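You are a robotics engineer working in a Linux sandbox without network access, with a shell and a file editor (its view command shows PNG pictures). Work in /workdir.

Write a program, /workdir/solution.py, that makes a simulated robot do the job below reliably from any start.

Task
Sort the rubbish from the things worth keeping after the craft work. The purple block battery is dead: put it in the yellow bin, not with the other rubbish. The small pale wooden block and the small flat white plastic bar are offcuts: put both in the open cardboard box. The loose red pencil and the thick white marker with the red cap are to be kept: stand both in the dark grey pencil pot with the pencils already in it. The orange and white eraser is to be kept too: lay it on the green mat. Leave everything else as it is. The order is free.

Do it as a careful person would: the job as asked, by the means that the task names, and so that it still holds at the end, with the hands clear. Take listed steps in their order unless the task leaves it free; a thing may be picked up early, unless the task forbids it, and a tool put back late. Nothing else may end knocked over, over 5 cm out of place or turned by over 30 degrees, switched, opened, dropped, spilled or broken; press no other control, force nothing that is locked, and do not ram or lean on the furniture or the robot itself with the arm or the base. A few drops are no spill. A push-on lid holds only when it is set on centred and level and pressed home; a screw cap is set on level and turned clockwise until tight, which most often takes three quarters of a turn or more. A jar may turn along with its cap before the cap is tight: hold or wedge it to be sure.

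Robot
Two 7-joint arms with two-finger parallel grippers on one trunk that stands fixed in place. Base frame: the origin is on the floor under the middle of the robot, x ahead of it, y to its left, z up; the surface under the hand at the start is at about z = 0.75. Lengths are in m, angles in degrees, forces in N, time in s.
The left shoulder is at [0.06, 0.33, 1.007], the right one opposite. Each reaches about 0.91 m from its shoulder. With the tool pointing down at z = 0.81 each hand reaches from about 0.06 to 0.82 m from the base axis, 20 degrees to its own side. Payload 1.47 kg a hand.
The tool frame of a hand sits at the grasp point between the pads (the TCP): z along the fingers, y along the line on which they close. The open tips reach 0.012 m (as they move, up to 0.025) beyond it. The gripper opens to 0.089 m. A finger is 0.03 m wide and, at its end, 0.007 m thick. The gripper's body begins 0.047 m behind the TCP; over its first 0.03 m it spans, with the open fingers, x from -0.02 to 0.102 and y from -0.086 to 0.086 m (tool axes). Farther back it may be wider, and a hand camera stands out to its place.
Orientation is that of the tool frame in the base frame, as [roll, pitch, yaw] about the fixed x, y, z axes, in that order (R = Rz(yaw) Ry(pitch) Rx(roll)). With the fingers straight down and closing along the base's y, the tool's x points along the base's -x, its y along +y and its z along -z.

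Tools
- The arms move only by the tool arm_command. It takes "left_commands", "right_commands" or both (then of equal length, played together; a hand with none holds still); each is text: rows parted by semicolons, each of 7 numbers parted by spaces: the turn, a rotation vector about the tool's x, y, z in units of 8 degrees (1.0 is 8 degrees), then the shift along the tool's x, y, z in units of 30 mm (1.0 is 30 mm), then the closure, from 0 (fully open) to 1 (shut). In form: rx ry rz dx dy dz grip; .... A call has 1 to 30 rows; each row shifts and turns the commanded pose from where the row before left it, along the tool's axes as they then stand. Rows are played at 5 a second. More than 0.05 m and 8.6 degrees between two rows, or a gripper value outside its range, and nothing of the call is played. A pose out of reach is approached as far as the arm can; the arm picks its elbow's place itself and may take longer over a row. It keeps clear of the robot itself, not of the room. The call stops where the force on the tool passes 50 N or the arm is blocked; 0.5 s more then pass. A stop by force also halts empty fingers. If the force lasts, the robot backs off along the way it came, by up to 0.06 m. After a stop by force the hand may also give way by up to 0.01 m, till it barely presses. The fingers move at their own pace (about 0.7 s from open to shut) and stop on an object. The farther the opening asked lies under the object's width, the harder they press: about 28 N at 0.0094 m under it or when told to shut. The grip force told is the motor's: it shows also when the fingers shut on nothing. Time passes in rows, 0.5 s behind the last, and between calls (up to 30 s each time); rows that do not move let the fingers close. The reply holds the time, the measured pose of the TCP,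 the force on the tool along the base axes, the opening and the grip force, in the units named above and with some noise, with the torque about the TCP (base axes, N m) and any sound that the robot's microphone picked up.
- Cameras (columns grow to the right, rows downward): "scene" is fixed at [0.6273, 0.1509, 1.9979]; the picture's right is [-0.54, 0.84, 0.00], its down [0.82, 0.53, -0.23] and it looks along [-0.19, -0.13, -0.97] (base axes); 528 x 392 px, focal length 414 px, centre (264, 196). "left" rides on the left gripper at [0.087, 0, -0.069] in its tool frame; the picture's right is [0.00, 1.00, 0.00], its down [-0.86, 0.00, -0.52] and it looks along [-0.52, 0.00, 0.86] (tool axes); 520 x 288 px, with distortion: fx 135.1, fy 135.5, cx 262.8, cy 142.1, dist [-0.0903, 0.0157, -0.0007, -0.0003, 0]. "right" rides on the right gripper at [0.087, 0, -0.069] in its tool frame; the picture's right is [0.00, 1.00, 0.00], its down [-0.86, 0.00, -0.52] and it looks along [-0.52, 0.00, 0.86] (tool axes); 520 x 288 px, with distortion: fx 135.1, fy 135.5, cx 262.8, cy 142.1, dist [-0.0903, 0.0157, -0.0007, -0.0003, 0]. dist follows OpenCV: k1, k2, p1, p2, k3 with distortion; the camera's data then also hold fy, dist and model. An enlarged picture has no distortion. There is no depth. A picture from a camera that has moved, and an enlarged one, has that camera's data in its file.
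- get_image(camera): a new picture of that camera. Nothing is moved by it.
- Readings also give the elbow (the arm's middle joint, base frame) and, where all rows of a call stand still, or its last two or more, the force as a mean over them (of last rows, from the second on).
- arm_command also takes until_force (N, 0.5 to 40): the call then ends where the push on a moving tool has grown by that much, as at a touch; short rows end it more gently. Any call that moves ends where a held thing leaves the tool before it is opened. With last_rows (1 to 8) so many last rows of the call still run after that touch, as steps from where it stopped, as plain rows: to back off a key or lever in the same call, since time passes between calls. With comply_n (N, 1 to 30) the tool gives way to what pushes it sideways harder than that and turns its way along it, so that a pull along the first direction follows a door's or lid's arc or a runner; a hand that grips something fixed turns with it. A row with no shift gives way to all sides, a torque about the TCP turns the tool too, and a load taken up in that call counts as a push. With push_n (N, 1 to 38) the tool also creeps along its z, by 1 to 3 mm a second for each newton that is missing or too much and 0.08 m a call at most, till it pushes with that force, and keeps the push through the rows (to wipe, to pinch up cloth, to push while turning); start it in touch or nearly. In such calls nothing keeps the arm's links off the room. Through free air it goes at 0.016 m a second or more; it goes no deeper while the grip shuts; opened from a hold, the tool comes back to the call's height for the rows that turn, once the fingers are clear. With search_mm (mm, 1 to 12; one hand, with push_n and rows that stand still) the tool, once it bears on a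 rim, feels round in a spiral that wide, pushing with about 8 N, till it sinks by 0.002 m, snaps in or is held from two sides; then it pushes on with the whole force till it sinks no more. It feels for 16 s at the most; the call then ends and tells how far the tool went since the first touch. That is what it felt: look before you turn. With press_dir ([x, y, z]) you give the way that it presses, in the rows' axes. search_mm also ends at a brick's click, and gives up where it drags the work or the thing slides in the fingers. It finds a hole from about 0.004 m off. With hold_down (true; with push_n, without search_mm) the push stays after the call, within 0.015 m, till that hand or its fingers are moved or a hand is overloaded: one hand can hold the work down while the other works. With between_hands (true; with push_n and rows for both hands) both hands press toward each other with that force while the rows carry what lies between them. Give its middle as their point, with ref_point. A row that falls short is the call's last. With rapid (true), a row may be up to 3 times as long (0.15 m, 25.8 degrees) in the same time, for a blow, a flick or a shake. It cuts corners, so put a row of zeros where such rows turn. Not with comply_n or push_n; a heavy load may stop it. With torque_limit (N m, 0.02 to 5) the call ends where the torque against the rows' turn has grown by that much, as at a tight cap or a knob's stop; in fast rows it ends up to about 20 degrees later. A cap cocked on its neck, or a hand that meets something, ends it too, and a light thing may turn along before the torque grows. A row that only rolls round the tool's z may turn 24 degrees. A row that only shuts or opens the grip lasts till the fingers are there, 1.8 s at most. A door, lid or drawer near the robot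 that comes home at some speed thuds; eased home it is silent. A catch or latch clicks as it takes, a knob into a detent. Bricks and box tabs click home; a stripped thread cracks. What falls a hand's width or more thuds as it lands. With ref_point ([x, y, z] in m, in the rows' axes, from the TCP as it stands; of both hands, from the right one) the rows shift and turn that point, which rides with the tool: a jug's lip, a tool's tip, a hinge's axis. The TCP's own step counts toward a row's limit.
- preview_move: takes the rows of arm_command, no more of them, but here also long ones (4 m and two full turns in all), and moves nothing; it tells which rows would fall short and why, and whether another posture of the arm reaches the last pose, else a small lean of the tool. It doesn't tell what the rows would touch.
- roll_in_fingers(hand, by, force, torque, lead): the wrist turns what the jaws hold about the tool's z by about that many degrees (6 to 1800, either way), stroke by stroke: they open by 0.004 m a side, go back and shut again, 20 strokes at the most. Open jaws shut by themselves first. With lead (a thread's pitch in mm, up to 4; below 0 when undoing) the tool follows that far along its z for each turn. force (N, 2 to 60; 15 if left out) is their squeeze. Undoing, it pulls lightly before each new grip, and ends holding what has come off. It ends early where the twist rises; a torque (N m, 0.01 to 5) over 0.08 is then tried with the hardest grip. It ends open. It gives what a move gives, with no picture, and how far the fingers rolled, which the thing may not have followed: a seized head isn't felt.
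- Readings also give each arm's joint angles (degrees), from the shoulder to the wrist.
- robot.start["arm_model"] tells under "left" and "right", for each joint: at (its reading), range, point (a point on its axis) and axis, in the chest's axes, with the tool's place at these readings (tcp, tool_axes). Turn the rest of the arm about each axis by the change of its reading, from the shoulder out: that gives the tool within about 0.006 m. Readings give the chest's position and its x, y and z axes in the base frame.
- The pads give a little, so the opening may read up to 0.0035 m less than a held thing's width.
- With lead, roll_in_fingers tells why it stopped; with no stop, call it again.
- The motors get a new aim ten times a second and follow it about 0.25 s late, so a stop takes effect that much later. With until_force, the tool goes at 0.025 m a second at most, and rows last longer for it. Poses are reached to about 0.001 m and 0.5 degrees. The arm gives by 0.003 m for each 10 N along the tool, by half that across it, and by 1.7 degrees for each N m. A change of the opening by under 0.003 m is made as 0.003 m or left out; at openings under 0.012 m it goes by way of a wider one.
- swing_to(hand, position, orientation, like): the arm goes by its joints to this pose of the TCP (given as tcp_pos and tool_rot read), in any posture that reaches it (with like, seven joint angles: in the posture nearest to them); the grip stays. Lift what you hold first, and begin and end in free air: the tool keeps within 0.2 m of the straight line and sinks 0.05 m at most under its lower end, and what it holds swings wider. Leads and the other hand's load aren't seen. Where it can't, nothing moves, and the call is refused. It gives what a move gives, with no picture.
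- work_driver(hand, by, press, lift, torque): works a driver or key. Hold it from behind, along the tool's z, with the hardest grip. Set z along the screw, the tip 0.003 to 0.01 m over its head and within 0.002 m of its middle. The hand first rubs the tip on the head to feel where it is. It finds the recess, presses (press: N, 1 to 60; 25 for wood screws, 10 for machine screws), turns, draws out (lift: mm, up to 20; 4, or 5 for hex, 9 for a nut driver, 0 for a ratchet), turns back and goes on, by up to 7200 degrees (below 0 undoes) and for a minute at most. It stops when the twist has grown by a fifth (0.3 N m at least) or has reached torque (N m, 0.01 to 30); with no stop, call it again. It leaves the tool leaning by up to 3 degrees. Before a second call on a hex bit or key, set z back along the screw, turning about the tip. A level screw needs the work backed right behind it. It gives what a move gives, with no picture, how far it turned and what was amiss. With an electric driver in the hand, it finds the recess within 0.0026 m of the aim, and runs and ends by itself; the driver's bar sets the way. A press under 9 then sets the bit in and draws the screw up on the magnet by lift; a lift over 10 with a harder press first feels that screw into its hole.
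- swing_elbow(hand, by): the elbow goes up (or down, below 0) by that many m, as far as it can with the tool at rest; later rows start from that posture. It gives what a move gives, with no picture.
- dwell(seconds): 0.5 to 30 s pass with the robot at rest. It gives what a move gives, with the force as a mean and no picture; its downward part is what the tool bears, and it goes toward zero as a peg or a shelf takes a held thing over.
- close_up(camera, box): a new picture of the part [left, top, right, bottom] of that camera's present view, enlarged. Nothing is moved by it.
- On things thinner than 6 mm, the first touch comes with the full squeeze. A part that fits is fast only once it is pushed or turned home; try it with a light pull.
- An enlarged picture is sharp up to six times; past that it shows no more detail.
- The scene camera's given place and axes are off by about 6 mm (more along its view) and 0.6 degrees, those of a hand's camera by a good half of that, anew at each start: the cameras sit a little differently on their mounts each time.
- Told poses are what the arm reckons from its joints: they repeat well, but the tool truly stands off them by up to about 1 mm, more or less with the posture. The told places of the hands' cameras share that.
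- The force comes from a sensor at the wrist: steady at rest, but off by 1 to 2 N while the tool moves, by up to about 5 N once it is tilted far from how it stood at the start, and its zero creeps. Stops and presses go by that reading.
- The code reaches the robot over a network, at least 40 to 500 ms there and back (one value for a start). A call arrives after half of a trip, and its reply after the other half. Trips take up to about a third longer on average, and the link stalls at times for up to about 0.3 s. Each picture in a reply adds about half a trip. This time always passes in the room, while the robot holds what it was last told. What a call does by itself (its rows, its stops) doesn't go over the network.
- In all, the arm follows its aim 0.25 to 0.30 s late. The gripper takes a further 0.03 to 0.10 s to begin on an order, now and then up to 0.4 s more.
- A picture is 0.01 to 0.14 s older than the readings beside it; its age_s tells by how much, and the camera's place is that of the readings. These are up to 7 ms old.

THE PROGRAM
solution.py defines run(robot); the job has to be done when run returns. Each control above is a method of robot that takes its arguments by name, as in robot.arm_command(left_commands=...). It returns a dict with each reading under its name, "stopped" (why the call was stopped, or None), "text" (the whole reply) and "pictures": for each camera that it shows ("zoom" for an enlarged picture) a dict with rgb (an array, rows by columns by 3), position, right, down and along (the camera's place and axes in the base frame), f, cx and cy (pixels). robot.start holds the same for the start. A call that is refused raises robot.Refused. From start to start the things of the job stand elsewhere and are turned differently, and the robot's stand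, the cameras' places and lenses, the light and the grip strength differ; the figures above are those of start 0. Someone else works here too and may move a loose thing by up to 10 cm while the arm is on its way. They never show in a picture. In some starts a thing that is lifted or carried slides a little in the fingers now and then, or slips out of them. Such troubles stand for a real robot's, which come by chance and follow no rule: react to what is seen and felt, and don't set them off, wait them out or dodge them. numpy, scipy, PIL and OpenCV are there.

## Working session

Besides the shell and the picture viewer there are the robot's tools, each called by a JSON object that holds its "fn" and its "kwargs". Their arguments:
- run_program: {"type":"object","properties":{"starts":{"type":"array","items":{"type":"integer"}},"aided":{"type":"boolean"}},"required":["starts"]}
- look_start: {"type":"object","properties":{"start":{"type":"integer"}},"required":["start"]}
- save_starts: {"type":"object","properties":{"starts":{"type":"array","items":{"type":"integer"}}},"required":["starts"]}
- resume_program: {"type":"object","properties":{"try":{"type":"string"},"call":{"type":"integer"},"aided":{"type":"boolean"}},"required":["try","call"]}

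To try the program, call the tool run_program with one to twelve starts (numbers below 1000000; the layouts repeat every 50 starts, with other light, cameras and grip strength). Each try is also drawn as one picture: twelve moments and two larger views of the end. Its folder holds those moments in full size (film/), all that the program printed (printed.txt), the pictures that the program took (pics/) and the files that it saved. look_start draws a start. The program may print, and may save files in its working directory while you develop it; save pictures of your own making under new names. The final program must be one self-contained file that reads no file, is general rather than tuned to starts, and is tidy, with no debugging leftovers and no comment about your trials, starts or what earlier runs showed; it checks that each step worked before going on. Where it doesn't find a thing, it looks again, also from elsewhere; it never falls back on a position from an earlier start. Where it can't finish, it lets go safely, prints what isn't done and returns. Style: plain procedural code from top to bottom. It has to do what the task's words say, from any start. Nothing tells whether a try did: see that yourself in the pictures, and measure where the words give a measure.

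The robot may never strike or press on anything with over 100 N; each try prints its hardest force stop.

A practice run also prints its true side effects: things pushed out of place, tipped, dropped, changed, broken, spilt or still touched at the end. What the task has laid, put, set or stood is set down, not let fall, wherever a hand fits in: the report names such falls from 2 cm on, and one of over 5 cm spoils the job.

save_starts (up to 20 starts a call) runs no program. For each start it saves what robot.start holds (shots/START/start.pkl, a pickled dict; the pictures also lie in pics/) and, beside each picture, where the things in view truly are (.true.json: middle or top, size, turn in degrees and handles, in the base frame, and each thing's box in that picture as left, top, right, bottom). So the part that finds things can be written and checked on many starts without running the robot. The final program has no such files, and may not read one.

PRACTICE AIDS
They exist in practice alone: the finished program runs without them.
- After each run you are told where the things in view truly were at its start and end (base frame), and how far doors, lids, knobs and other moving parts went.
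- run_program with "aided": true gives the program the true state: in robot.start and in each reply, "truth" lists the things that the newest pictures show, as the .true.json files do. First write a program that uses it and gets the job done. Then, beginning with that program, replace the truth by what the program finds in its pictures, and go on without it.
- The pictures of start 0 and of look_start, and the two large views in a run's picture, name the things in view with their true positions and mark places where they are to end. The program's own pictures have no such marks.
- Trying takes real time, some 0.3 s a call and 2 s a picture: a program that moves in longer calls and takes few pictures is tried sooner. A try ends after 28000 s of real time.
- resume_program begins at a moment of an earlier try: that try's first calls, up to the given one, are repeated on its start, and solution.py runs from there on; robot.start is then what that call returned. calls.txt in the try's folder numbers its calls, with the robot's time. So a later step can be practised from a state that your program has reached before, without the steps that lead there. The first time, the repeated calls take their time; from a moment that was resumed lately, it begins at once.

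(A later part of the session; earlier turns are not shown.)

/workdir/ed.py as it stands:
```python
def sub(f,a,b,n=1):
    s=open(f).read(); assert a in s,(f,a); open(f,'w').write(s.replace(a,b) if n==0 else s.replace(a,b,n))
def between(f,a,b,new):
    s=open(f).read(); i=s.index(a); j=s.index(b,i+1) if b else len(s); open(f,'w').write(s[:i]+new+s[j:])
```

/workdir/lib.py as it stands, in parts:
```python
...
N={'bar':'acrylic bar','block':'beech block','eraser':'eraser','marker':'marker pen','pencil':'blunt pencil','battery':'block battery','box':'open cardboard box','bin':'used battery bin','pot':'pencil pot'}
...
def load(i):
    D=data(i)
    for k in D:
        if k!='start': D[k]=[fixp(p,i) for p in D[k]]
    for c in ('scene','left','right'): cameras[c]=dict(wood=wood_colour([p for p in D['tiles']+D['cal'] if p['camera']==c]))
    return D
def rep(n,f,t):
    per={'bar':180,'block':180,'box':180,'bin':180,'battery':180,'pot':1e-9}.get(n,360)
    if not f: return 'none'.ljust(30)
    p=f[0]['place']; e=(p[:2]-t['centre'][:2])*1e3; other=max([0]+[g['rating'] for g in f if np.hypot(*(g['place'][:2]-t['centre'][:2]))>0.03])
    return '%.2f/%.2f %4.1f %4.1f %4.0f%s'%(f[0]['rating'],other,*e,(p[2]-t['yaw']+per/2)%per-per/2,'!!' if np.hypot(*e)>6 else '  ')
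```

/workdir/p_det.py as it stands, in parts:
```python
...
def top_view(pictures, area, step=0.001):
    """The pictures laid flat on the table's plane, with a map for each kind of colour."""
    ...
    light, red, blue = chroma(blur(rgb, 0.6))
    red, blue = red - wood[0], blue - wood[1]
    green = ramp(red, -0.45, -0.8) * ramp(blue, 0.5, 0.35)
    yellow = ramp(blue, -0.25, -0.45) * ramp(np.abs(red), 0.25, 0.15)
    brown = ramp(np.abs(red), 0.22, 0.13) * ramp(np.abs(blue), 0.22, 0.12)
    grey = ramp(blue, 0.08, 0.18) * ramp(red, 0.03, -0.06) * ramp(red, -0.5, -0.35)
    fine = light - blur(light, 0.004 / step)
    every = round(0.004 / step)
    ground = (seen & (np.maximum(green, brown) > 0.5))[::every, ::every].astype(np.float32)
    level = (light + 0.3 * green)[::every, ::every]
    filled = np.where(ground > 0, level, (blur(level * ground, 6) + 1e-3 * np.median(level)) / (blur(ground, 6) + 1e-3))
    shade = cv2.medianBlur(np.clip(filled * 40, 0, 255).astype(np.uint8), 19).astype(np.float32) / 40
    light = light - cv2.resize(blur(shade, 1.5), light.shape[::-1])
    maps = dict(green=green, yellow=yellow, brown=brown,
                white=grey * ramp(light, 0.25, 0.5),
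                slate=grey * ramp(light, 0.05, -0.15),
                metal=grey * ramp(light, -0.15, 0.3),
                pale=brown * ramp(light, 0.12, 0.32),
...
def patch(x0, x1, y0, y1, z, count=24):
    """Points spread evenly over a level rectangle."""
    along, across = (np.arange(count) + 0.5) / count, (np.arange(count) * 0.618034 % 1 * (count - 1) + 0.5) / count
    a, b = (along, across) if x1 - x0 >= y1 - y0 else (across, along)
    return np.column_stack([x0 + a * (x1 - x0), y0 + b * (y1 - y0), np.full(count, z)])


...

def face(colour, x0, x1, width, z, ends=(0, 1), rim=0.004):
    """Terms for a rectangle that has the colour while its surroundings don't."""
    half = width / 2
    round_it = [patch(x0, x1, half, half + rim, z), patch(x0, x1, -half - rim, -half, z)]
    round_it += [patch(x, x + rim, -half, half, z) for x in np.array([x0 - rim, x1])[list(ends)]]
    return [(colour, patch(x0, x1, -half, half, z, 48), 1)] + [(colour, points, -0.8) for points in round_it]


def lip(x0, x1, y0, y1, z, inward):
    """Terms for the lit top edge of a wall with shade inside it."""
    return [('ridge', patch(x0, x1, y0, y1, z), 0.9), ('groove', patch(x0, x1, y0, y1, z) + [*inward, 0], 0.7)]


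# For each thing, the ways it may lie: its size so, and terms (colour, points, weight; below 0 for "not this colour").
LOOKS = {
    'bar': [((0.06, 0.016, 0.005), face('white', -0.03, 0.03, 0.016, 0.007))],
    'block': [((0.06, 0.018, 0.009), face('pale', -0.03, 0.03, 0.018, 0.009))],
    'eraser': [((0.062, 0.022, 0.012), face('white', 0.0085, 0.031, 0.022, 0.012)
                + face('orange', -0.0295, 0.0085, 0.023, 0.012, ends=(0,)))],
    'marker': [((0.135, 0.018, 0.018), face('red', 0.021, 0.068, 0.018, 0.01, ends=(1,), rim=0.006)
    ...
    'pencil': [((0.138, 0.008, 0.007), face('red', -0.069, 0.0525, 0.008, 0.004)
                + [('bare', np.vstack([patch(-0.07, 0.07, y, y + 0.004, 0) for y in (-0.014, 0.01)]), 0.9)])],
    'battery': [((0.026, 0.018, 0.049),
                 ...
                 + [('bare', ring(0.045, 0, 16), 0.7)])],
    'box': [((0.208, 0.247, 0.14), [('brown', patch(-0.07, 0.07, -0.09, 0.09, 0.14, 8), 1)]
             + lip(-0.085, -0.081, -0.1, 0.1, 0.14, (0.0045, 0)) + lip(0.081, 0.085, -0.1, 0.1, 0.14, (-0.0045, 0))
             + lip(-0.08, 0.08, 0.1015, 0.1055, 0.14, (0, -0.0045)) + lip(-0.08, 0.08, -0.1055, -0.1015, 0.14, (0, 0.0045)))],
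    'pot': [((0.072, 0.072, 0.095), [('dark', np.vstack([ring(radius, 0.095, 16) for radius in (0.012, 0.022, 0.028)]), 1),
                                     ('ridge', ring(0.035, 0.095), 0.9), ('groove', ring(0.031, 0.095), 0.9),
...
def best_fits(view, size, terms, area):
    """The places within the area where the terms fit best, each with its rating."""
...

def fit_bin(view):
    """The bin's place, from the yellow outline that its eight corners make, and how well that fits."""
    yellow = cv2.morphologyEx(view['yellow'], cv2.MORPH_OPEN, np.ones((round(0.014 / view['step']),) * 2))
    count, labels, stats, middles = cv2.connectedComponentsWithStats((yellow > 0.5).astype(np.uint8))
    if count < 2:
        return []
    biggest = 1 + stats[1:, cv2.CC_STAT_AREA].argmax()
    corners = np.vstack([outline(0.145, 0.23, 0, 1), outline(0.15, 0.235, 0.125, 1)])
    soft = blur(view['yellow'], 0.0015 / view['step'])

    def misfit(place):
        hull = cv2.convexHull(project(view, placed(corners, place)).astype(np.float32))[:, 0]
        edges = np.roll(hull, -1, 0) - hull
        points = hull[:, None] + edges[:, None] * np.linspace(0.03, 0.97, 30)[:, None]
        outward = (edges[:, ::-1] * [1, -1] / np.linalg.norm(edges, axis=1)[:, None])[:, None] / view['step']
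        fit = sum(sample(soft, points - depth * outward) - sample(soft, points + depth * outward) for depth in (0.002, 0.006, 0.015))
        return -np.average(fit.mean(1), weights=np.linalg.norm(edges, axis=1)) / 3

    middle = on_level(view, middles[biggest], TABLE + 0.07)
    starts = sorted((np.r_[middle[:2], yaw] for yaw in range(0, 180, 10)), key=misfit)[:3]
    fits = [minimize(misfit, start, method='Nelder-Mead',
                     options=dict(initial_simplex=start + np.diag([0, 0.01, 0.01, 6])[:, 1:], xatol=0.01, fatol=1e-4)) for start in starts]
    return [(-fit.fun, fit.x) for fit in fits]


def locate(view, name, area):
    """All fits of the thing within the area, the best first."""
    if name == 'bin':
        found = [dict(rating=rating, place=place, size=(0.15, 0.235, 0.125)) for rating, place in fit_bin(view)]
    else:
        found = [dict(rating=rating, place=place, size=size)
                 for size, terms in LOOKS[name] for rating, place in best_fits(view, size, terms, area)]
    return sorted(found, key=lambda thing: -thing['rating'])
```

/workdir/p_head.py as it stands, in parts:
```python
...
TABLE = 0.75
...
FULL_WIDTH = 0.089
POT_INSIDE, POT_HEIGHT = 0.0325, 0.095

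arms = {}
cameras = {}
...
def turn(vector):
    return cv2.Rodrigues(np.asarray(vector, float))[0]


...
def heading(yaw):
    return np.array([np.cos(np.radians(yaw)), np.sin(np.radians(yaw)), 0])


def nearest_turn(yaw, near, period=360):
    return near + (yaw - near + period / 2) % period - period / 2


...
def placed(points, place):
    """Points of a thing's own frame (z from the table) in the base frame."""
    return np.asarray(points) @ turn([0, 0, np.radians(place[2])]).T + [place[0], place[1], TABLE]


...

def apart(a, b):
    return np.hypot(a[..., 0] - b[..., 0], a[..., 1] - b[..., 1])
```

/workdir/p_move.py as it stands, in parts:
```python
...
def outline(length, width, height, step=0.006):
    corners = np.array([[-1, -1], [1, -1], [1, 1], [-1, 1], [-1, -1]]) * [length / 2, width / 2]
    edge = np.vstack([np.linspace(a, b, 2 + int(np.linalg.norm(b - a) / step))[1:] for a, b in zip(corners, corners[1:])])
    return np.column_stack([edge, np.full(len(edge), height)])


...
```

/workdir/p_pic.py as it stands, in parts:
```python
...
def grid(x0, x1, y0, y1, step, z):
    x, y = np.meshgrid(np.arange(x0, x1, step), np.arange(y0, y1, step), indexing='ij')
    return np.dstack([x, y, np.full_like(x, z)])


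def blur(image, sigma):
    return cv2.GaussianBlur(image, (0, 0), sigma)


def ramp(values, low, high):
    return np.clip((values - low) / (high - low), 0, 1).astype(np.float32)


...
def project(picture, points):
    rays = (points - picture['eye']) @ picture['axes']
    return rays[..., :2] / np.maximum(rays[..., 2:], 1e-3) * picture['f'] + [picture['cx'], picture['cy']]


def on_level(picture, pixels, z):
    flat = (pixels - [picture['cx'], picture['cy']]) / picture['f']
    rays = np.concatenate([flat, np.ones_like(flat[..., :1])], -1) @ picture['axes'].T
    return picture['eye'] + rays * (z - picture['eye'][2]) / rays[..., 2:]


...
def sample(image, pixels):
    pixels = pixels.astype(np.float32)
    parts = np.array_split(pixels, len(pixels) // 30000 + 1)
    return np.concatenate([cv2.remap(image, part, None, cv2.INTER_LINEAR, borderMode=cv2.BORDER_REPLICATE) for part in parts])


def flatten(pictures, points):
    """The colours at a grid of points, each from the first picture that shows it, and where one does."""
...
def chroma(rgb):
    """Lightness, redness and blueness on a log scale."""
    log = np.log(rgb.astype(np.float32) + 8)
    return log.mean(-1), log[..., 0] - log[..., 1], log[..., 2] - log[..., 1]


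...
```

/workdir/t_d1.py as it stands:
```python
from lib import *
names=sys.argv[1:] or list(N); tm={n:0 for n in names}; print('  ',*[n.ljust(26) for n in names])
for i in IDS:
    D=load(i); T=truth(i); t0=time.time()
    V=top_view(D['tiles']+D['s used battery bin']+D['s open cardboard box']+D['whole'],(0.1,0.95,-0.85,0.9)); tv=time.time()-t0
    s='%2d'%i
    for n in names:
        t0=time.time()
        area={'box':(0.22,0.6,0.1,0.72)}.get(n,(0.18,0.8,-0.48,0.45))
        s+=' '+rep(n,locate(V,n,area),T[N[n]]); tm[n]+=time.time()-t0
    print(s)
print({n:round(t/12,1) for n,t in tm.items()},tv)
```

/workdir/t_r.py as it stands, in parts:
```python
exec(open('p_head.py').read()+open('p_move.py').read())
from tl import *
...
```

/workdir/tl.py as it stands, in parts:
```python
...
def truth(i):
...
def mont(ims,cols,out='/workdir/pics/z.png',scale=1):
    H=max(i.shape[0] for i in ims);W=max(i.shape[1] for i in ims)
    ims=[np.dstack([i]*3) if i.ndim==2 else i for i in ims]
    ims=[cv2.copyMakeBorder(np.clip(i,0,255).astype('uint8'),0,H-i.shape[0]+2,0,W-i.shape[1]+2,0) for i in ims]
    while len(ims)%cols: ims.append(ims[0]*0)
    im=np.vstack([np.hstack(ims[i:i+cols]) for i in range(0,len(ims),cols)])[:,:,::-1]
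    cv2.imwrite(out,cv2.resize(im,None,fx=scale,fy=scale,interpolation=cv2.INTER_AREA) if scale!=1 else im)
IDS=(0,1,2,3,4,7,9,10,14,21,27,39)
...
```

View /workdir/pics/z.png

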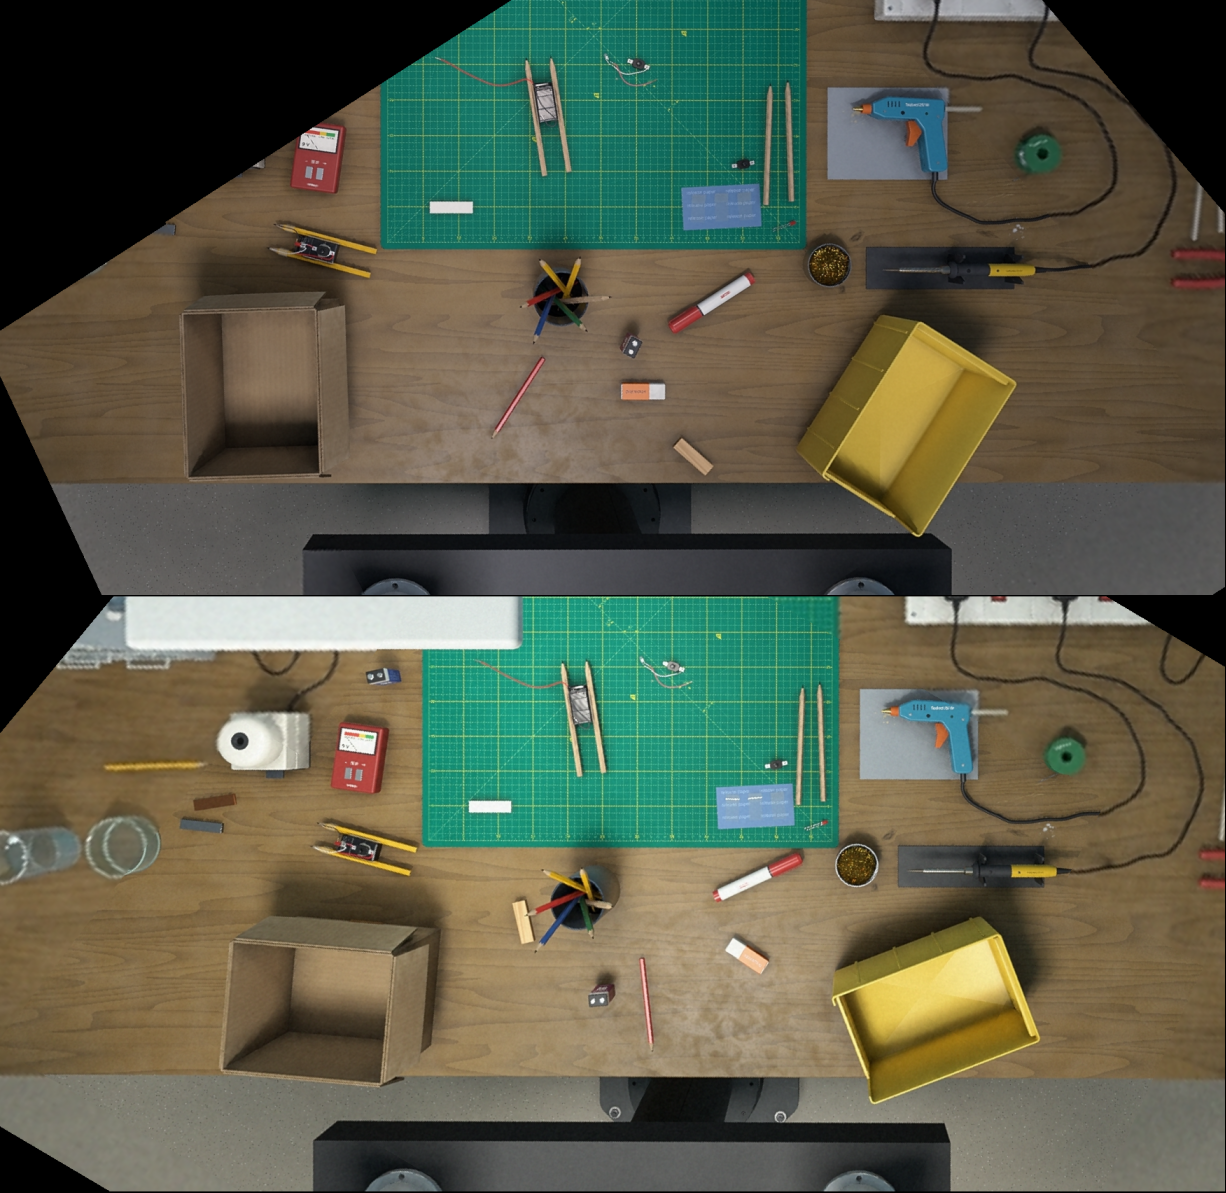

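```bash
cd /workdir && python3 -c "
from lib import *
ims=[]
for i in (0,3,14):
    D=load(i);T=truth(i)
    for n,pics in (('box',D['s open cardboard box']+D['whole']),('box',D['open cardboard box']),('bin',D['s used battery bin']+D['whole'])):
        t=T[N[n]];c=np.array(t['centre']); e=pics[0]['eye']; k=(e[2]-.75)/(e[2]-.87); m=e[:2]+(c[:2]-e[:2])*k; h=0.17*k
        V=top_view(pics,(m[0]-h,m[0]+h,m[1]-h,m[1]+h),h/190)
        im=V['rgb'].copy() if n=='box' else np.dstack([V['yellow']*255,V['yellow']*255,V['rgb'][...,2]])
        for q in project(V,placed(outline(0.162,0.203,0.14,0.05) if n=='box' else outline(0.15,0.235,0.125,1),np.r_[c[:2],t['yaw']])): cv2.circle(im,tuple(int(round(v)) for v in q),1,(255,0,0),-1)
        ims.append(im[::-1,::-1])
mont(ims,3)
"
```

```text
(no output)
```

View /workdir/pics/z.png

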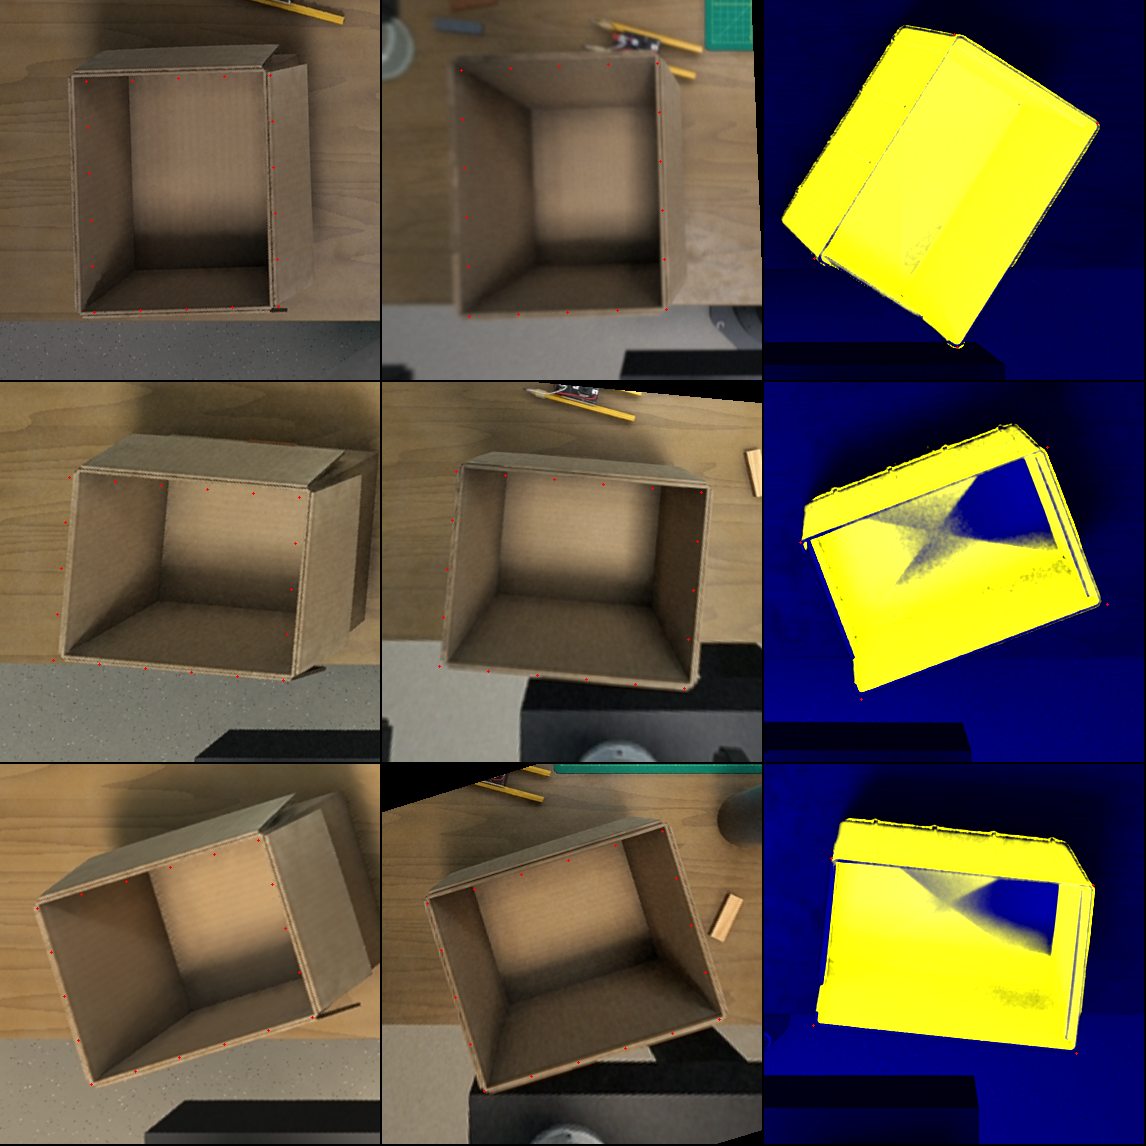

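```bash
cd /workdir && cat > t_b.py <<'EOF'
from lib import *
def box_profile(pics,place):
    out=[]
    for q,(h,l) in enumerate(((0.081,0.09),(0.1015,0.07),(0.081,0.09),(0.1015,0.07))):
        g=grid(h-0.014,h+0.0201,-l,l,0.001,0.14)
        rgb,seen=flatten(pics,placed(g,place+[0,0,90*q]))
        out.append(chroma(rgb)[0].mean(1))
    return np.array(out)
def fit_box(pictures, area):
    middle = np.array([area[0] + area[1], area[2] + area[3]]) / 2
    reach = np.hypot(area[1] - area[0], area[3] - area[2]) / 2 + 0.14
    points = grid(middle[0] - reach, middle[0] + reach, middle[1] - reach, middle[1] + reach, 0.0015, TABLE + 0.14)
    light = blur(chroma(flatten(pictures, points)[0])[0], 0.8)
    light = np.clip(light - blur(light, 3), -0.12, 0.12)
    n=len(light); best=[]
    for yaw in np.arange(0,180,1.0):
        M=cv2.getRotationMatrix2D((n/2,n/2),-yaw,1)
        R=cv2.warpAffine(light,M,(n,n))
        a=cv2.blur(R,(125,1)); b=cv2.blur(R,(1,99))
        def side(m,ax,s,h):
            k=int(round(h/0.0015))
            return np.maximum(np.roll(m,-s*(k+1),ax)+0.5*np.roll(m,-s*(k+3),ax)-np.roll(m,-s*(k-2),ax),0)+0.005
        S=side(a,0,1,0.081)*side(a,0,-1,0.081)*side(b,1,1,0.1015)*side(b,1,-1,0.1015)
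        i,j=np.unravel_index(S.argmax(),S.shape)
        p=cv2.invertAffineTransform(M)@[j,i,1]
        best.append((S.max()**.25,np.r_[points[0,0,:2]+p[::-1]*0.0015,yaw]))
    best.sort(key=lambda b:-b[0]); return best
P=[]
for i in IDS:
    D=load(i);T=truth(i);t=T[N['box']];s='%2d'%i
    for pics in (D['s open cardboard box']+D['tiles']+D['whole'],D['open cardboard box']):
        t0=time.time(); b=fit_box(pics,(0.25,0.55,0.2,0.68)); p=b[0][1]; p[2]=nearest_turn(p[2],t['yaw'],180)
        o=max(r for r,q in b if apart(q,p)>0.015 or abs(nearest_turn(q[2],p[2],180)-p[2])>8)
        e=(np.r_[p[:2]-t['centre'][:2],0]@turn([0,0,np.radians(t['yaw'])]))*1e3
        s+=' | %.3f/%.3f %5.1f %5.1f %4.1f'%(b[0][0],o,e[0],e[1],p[2]-t['yaw'])
        P.append(box_profile(pics,p))
    print(s,np.round(t['size'],3),round(time.time()-t0,1))
P=np.array(P);P-=P[:,:,16:18].mean(2,keepdims=True)
print((P[0::2].mean((0,1))*100).round().astype(int));print((P[1::2].mean((0,1))*100).round().astype(int))
EOF
python3 t_b.py
```

```text
 0 | 0.140/0.131 244.4 279.6 -2.0 | 0.100/0.063  -4.1   3.7 -1.0 [0.208 0.247 0.14 ] 1.4
 1 | 0.189/0.127   1.4   0.2  0.0 | 0.081/0.061   1.1   1.2 -1.0 [0.208 0.247 0.14 ] 1.2
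 2 | 0.178/0.117  -5.0   0.4 -1.0 | 0.169/0.080  -1.9   1.8 -1.0 [0.208 0.247 0.14 ] 1.2
 3 | 0.163/0.106  -4.2   8.4 -1.0 | 0.179/0.065  -3.8   5.3  0.0 [0.208 0.247 0.14 ] 1.3
 4 | 0.179/0.099  -2.4   3.5 -1.0 | 0.182/0.086  -1.6   3.4  0.0 [0.208 0.247 0.14 ] 1.3
 7 | 0.175/0.066  -0.4   1.9  0.0 | 0.227/0.089  -1.9   3.4  0.0 [0.208 0.247 0.14 ] 1.4
 9 | 0.216/0.092   1.7   1.5 -1.0 | 0.118/0.063  -2.7   3.1 -1.0 [0.208 0.247 0.14 ] 1.3
10 | 0.175/0.096  -6.8   4.4  0.0 | 0.075/0.064  -3.8   1.4  0.0 [0.208 0.247 0.14 ] 2.7
14 | 0.204/0.106  -1.5   2.5  0.0 | 0.181/0.077  -3.0   2.5  0.0 [0.208 0.247 0.14 ] 1.3
21 | 0.191/0.107  -0.5   4.0  0.0 | 0.176/0.061  -2.0   4.0  0.0 [0.208 0.247 0.14 ] 2.2
27 | 0.182/0.119  -5.3   1.3  1.0 | 0.140/0.097  -2.3   2.8  1.0 [0.208 0.247 0.14 ] 1.0
39 | 0.163/0.100   5.8   1.2  1.0 | 0.170/0.068  -0.2   2.6  1.0 [0.208 0.247 0.14 ] 2.0
[-41 -42 -42 -42 -41 -42 -41 -41 -42 -42 -41 -43 -42 -31 -12   1   3  -3  -5  -1  -1  -9 -16 -16 -16 -15 -15 -15 -16 -16 -16 -16 -16 -15 -15]
[-51 -50 -50 -50 -49 -49 -48 -48 -48 -47 -47 -47 -46 -39 -24  -7   0   0   0   4   2  -4 -12 -13 -13 -13 -13 -13 -13 -13 -13 -15 -16 -16 -16]
```

```bash
cd /workdir && python3 -c "
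from lib import *
ims=[]
for i in IDS:
    D=load(i);T=truth(i);row=[]
    t=T[N['pencil']];pl=np.r_[t['centre'][:2],t['yaw']]
    st=[flatten(p,placed(grid(-0.085,0.085,-0.0125,0.0125,0.0005,0.004),pl))[0].transpose(1,0,2) for p in (D['tiles'],D['blunt pencil'])]
    row.append(np.vstack(st)[:100])
    t=T[N['battery']];pl=np.r_[t['centre'][:2],0]
    for p in (D['tiles'],D['block battery']): row.append(flatten(p,placed(grid(-0.03,0.03,-0.03,0.03,0.0006,0.04),pl))[0][:100,:100])
    ims.append(np.hstack(row))
mont(ims,2)
"
```

```text
Traceback (most recent call last):
  File "<string>", line 7, in <module>
    st=[flatten(p,placed(grid(-0.085,0.085,-0.0125,0.0125,0.0005,0.004),pl))[0].transpose(1,0,2) for p in (D['tiles'],D['blunt pencil'])]
                                                                                                                      ~^^^^^^^^^^^^^^^^
KeyError: 'blunt pencil'
```

View /workdir/pics/z.png

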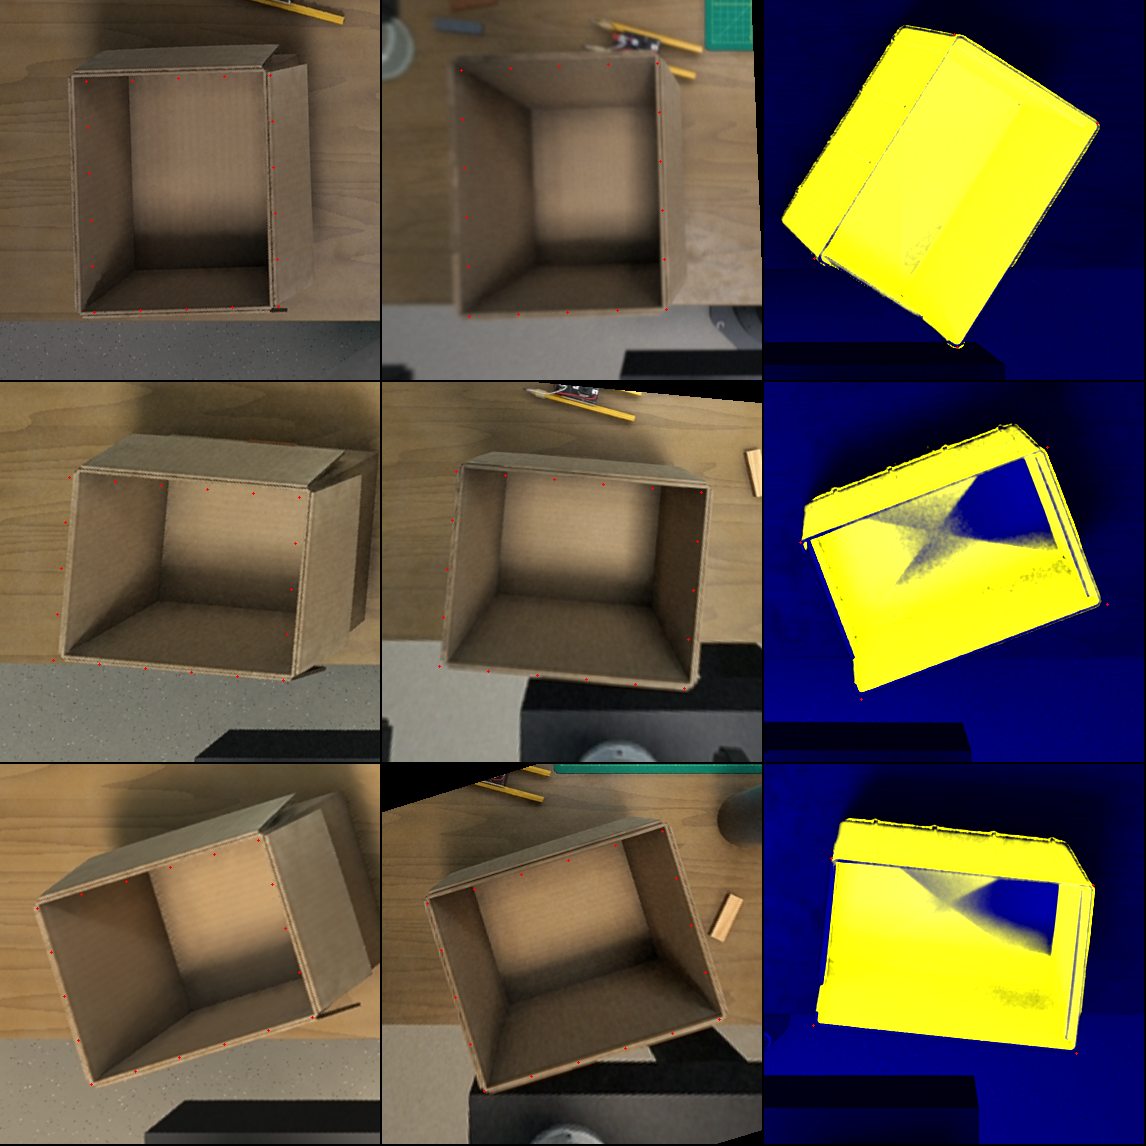

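```bash
cd /workdir && python3 -c "
from lib import *
ims=[]
for i in IDS:
    D=load(i);T=truth(i);row=[]
    t=T[N['pencil']];pl=np.r_[t['centre'][:2],t['yaw']]
    st=[flatten(p,placed(grid(-0.085,0.085,-0.0125,0.0125,0.0005,0.004),pl))[0].transpose(1,0,2) for p in (D['tiles'],D.get('blunt pencil',D['tiles']))]
    row.append(np.vstack(st)[:100])
    t=T[N['battery']];pl=np.r_[t['centre'][:2],0]
    for p in (D['tiles'],D.get('block battery',D['tiles'])): row.append(flatten(p,placed(grid(-0.03,0.03,-0.03,0.03,0.0006,0.04),pl))[0][:100,:100])
    ims.append(np.hstack(row))
mont(ims,2)
" && echo ok
```

```text
ok
```

View /workdir/pics/z.png

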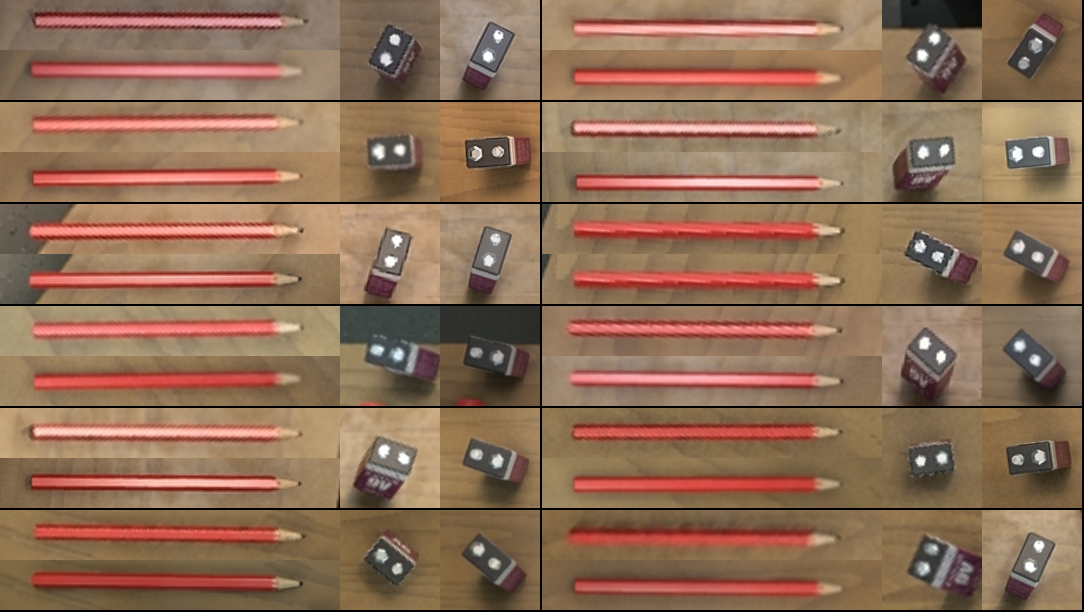

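```bash
cd /workdir && python3 - <<'EOF'
from ed import *
f='p_det.py'
between(f,"def lip(","# For each thing","")
between(f,"    'box': [((0.208","    'pot': [","")
sub(f,"""                + [('bare', np.vstack([patch(-0.07, 0.07, y, y + 0.004, 0) for y in (-0.014, 0.01)]), 0.9)])],""",
"""                + [('bare', np.vstack([patch(-0.07, 0.07, y, y + 0.004, 0) for y in (-0.014, 0.01)]), 0.9),
                   ('ridge', patch(0.056, 0.061, -0.001, 0.001, 0.004, 6), 0.5),
                   ('groove', patch(0.065, 0.068, -0.0004, 0.0004, 0.004, 4), 0.5)])],""")
sub(f,"ground = (seen & (np.maximum(green, brown) > 0.5))","ground = (seen & (green + brown + yellow > 0.5))")
sub(f,"level = (light + 0.3 * green)","level = (light + 0.3 * green - 0.2 * yellow)")
between(f,"def fit_bin(","def locate(",'''def fit_bin(view):
    """The bin's place, from the yellow outline that its eight corners make, and how well that fits."""
    yellow = cv2.morphologyEx(view['yellow'], cv2.MORPH_OPEN, np.ones((round(0.014 / view['step']),) * 2))
    blobs = cv2.findContours((yellow > 0.5).astype(np.uint8), cv2.RETR_EXTERNAL, cv2.CHAIN_APPROX_SIMPLE)[0]
    if not blobs:
        return []
    filled = cv2.fillConvexPoly(np.zeros_like(yellow), cv2.convexHull(max(blobs, key=cv2.contourArea)), 1)
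    soft = blur(np.maximum(view['yellow'], cv2.erode(filled, np.ones((round(0.012 / view['step']),) * 2))), 0.0015 / view['step'])

    def misfit(place):
        hull = cv2.convexHull(project(view, placed(corners('bin'), place)).astype(np.float32))[:, 0]
        edges = np.roll(hull, -1, 0) - hull
        points = hull[:, None] + edges[:, None] * np.linspace(0.03, 0.97, 30)[:, None]
        outward = (edges[:, ::-1] * [1, -1] / np.linalg.norm(edges, axis=1)[:, None])[:, None] / view['step']
        fit = sum(sample(soft, points - depth * outward) - sample(soft, points + depth * outward) for depth in (0.002, 0.006, 0.015))
        return -np.average(fit.mean(1), weights=np.linalg.norm(edges, axis=1)) / 3

    middle = on_level(view, np.argwhere(filled).mean(0)[::-1], TABLE + 0.08)
    starts = sorted((np.r_[middle[:2], yaw] for yaw in range(0, 180, 10)), key=misfit)[:3]
    fits = [minimize(misfit, start, method='Nelder-Mead',
                     options=dict(initial_simplex=start + np.diag([0, 0.01, 0.01, 6])[:, 1:], xatol=0.01, fatol=1e-4)) for start in starts]
    return [(-fit.fun, fit.x) for fit in fits]


def fit_box(view, area, step=0.0015):
    """The box's place, from the four straight, lit edges of its rim, and how well they fit."""
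    middle = np.array([area[0] + area[1], area[2] + area[3]]) / 2
    reach = np.hypot(area[1] - area[0], area[3] - area[2]) / 2 + 0.12
    points = grid(-reach, reach, -reach, reach, step, 0.14)
    light = blur(chroma(view['rgb'])[0], 0.001 / view['step'])
    ridges = np.clip(light - blur(light, 0.005 / view['step']), -0.12, 0.12) * view['seen']

    def fit(yaw):
        spots = placed(points, [*middle, yaw])
        pixels = project(view, spots)
        turned = sample(ridges, pixels)
        rating = cv2.blur(sample(view['brown'], pixels), (130, 100)) * within(spots, area)
        for axis, half, window in ((0, 0.081, (125, 1)), (1, 0.1015, (1, 99))):
            lines, edge = cv2.blur(turned, window), round(half / step)
            for side in (-1, 1):
                at = [np.roll(lines, -side * (edge + out), axis) for out in (-2, 1, 3)]
                rating *= ramp(at[1] + 0.5 * at[2] - at[0], -0.01, 0.22) ** 0.5
        return float(rating.max()), np.r_[spots.reshape(-1, 3)[rating.argmax(), :2], yaw]

    yaw = max((fit(yaw) for yaw in range(0, 180, 4)), key=lambda found: found[0])[1][2]
    return [fit(yaw + more) for more in range(-3, 4)]


''')
between(f,"def locate(",None,'''def locate(view, name, area):
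    """All fits of the thing within the area, the best first."""
    if name in CONTAINERS:
        found = [dict(rating=rating, place=place) for rating, place in (fit_bin(view) if name == 'bin' else fit_box(view, area))]
    else:
        found = [dict(rating=rating, place=place, size=size)
                 for size, terms in LOOKS[name] for rating, place in best_fits(view, size, terms, area)]
    return sorted(found, key=lambda thing: -thing['rating'])


''')
sub(f,"def face(",'''def corners(name):
    """The corners of a container's foot and rim."""
    foot, rim, height = CONTAINERS[name]
    return np.vstack([outline(*foot, 0, 1), outline(*rim, height, 1)])


def face(''')
sub('p_head.py',"POT_INSIDE, POT_HEIGHT = 0.0325, 0.095\n","POT_INSIDE, POT_HEIGHT = 0.0325, 0.095\nCONTAINERS = {'bin': ((0.145, 0.23), (0.15, 0.235), 0.125), 'box': ((0.21, 0.25), (0.18, 0.22), 0.14)}\n")
sub('p_head.py',"def apart(",'''def around(place, reach):
    return place[0] - reach, place[0] + reach, place[1] - reach, place[1] + reach


def within(points, area):
    return (points[..., 0] > area[0]) & (points[..., 0] < area[1]) & (points[..., 1] > area[2]) & (points[..., 1] < area[3])


def apart(''')
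sub('lib.py',"    p=f[0]['place']; e=","    if n=='box': t=dict(t,centre=placed([-0.002,0.003,0],[*t['centre'][:2],t['yaw']]))\n    p=f[0]['place']; e=")
EOF
python3 t_d1.py box bin pencil battery
```

```text
   box                        bin                        pencil                     battery                   
 0 0.22/0.11 -1.4  7.6    1!! 0.85/0.00  1.4 -3.4   -0   0.44/0.24  0.1  2.6    0   1.00/0.54  0.7  0.8    1  
 1 0.59/0.00 -4.3 -1.0    0   0.75/0.00  2.6 -0.8   -0   0.40/0.25  0.3 -2.0    0   0.81/0.53  0.2 -0.7   -0  
 2 0.65/0.00  3.5  1.7   -1   0.76/0.00 -2.1 -0.3   -0   0.56/0.33  2.2  0.6   -1   0.96/0.55 -0.8  0.3   -0  
 3 0.56/0.07  2.0 -5.3   -1   0.33/0.33 -50.3 18.7   90!! 0.36/0.33  3.0 -0.9    0   0.96/0.51  1.7 -1.5   -1  
 4 0.55/0.00  0.4  2.1    0   0.69/0.00 -0.2 -1.8    0   0.48/0.19 -0.8  0.7    0   0.94/0.55  0.7  0.5   -1  
 7 0.73/0.07 -0.9 -0.1    0   0.62/0.00 -0.3 -0.4   -0   0.57/0.20 -0.5  0.8    0   0.95/0.60 -0.2  0.7   -6  
 9 0.80/0.00  4.4 -1.9   -1   0.79/0.00 -2.8 -1.9   -1   0.60/0.22  0.7 -0.8   -1   0.63/0.58 -1.5  0.8   -2  
10 0.66/0.11 -3.9  1.5    0   0.70/0.00  2.6 -3.8    0   0.60/0.19 -3.0 -0.1    0   0.98/0.57 -0.7 -0.6    1  
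14 0.73/0.00 -0.9  1.3    0   0.81/0.00  1.8 -1.8   -0   0.32/0.29  0.9  0.3    0   0.94/0.38  0.9  0.0   -2  
21 0.76/0.20 -0.7 -1.7    0   0.67/0.00  2.4 -0.7    0   0.54/0.22 -0.3 -1.2   -1   1.00/0.62  0.4 -0.6   -4  
27 0.73/0.07 -3.5 -1.4    0   0.80/0.00  3.0 -2.3    0   0.61/0.30 -1.1 -0.3    1   0.99/0.61  0.4 -0.4    2  
39 0.51/0.08 -8.2  0.8    2!! 0.70/0.00  3.5 -3.2    2   0.61/0.23 -0.6 -3.0    0   0.88/0.00  0.7  1.1   -1  
{'box': 3.9, 'bin': 0.1, 'pencil': 0.8, 'battery': 0.5} 1.4912796020507812
```

```bash
cd /workdir && cat > t_pot.py <<'EOF'
from lib import *
def tpens(T):
    out=[]
    for q in T:
        L=q['size'][0]; c=np.array(q['centre']); h=q['foot_top_z'][1]-q['foot_top_z'][0]; r=q['size'][2]/2
        th=np.arccos(min(1,(h-0.0017)/L)) if r<0.005 else np.radians(abs(q['tilt']-90)); d=np.sin(th)*heading(q['yaw'])+[0,0,np.cos(th)]
        out.append((c-d*L/2,c+d*L/2,r))
    return out
if __name__=='__main__':
  ims=[]
  for i in (0,9,21):
    D=load(i);T=truth(i);c=np.array(T[N['pot']]['centre'])
    for p in D['pot']:
        g=grid(c[0]-0.085,c[0]+0.085,c[1]-0.085,c[1]+0.085,0.0005,0.845)
        im=flatten([p],g)[0]
        for f,t,r in tpens(T['pencil']):
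            for q in on_level(p,project(p,np.linspace(f,t,5)),0.845): cv2.circle(im,tuple(int(round(v)) for v in ((q[:2]-g[0,0,:2])/0.0005)[::-1]),1,(255,255,255),-1)
        ims.append(im)
  mont(ims,3)
EOF
python3 t_pot.py && echo ok
```

```text
ok
```

```bash
cd /workdir && python3 - <<'EOF'
from ed import *
f='p_det.py'
sub(f,"""    starts = sorted((np.r_[middle[:2], yaw] for yaw in range(0, 180, 10)), key=misfit)[:3]
""","""    spots = grid(*around(middle, 0.031), 0.015, 0).reshape(-1, 3)
    starts = sorted((spot + [0, 0, yaw] for spot in spots for yaw in range(0, 180, 10)), key=misfit)[:4]
""")
EOF
python3 t_d1.py bin | sed -n '4,6p;14p'; python3 -c "
from lib import *
D=load(3);V=top_view(D['tiles']+D['s used battery bin']+D['s open cardboard box']+D['whole'],(0.1,0.95,-0.85,0.9))
mont([V['yellow'][:500,50:700]*255,V['L'][:500,50:700]*200+128],2,'pics/y.png',0.6)"
```

```text
 2 0.76/0.00 -2.1 -0.4   -0  
 3 0.71/0.00  2.2  3.2   -0  
 4 0.69/0.00 -0.3 -1.9    0  
{'bin': 0.2} 0.8389942646026611
```

View /workdir/pics/z.png

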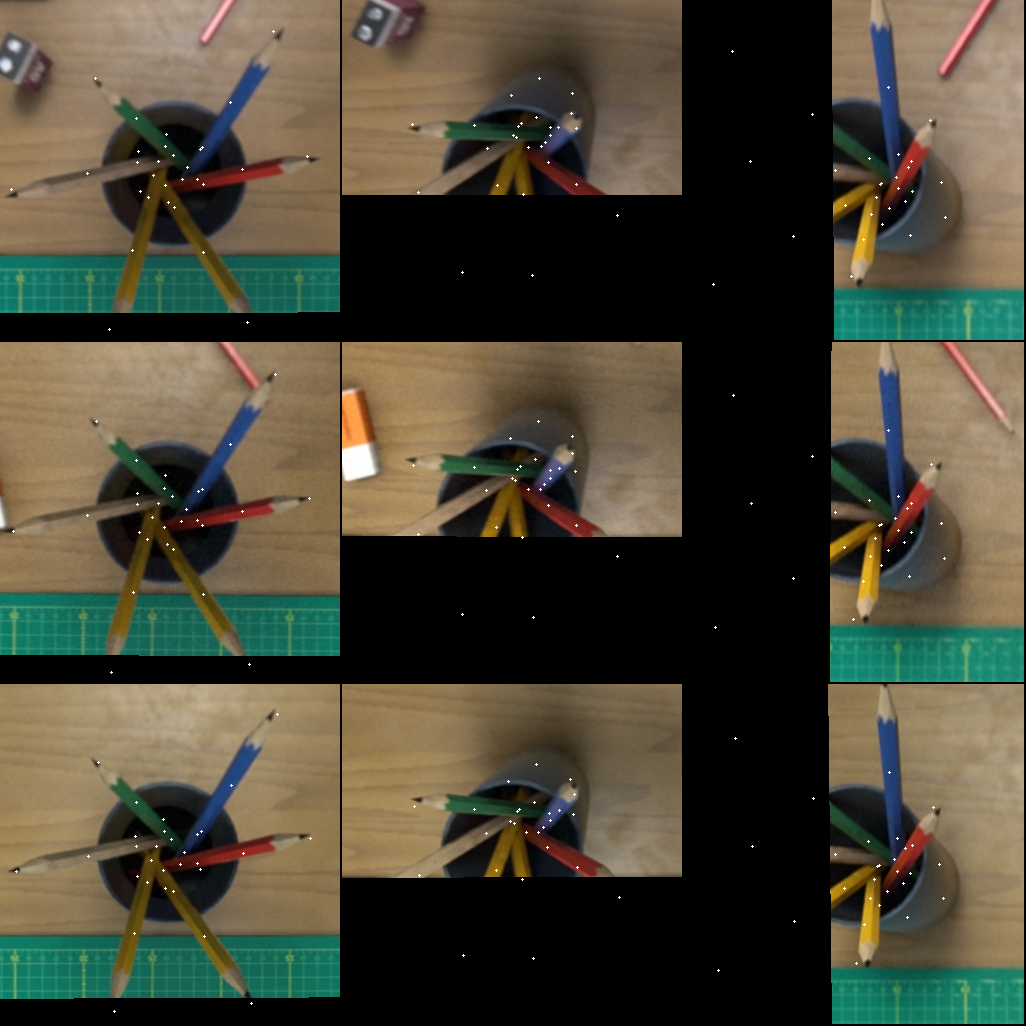

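```bash
cd /workdir && python3 -c "
from lib import *
ims=[]
for i in (0,1,3,4):
    P=pickle.load(open(f'runs/011_start{i}/pics.pkl','rb'))
    for n in ('marker','pencil'):
        for k in ('held1',):
            e=[e for e in P if e['kind']==k and e['name']==n and e['pic']][0]
            ims.append(e['pic']['rgb'][:,160:360])
mont(ims,4)
" && echo ok
```

```text
ok
```

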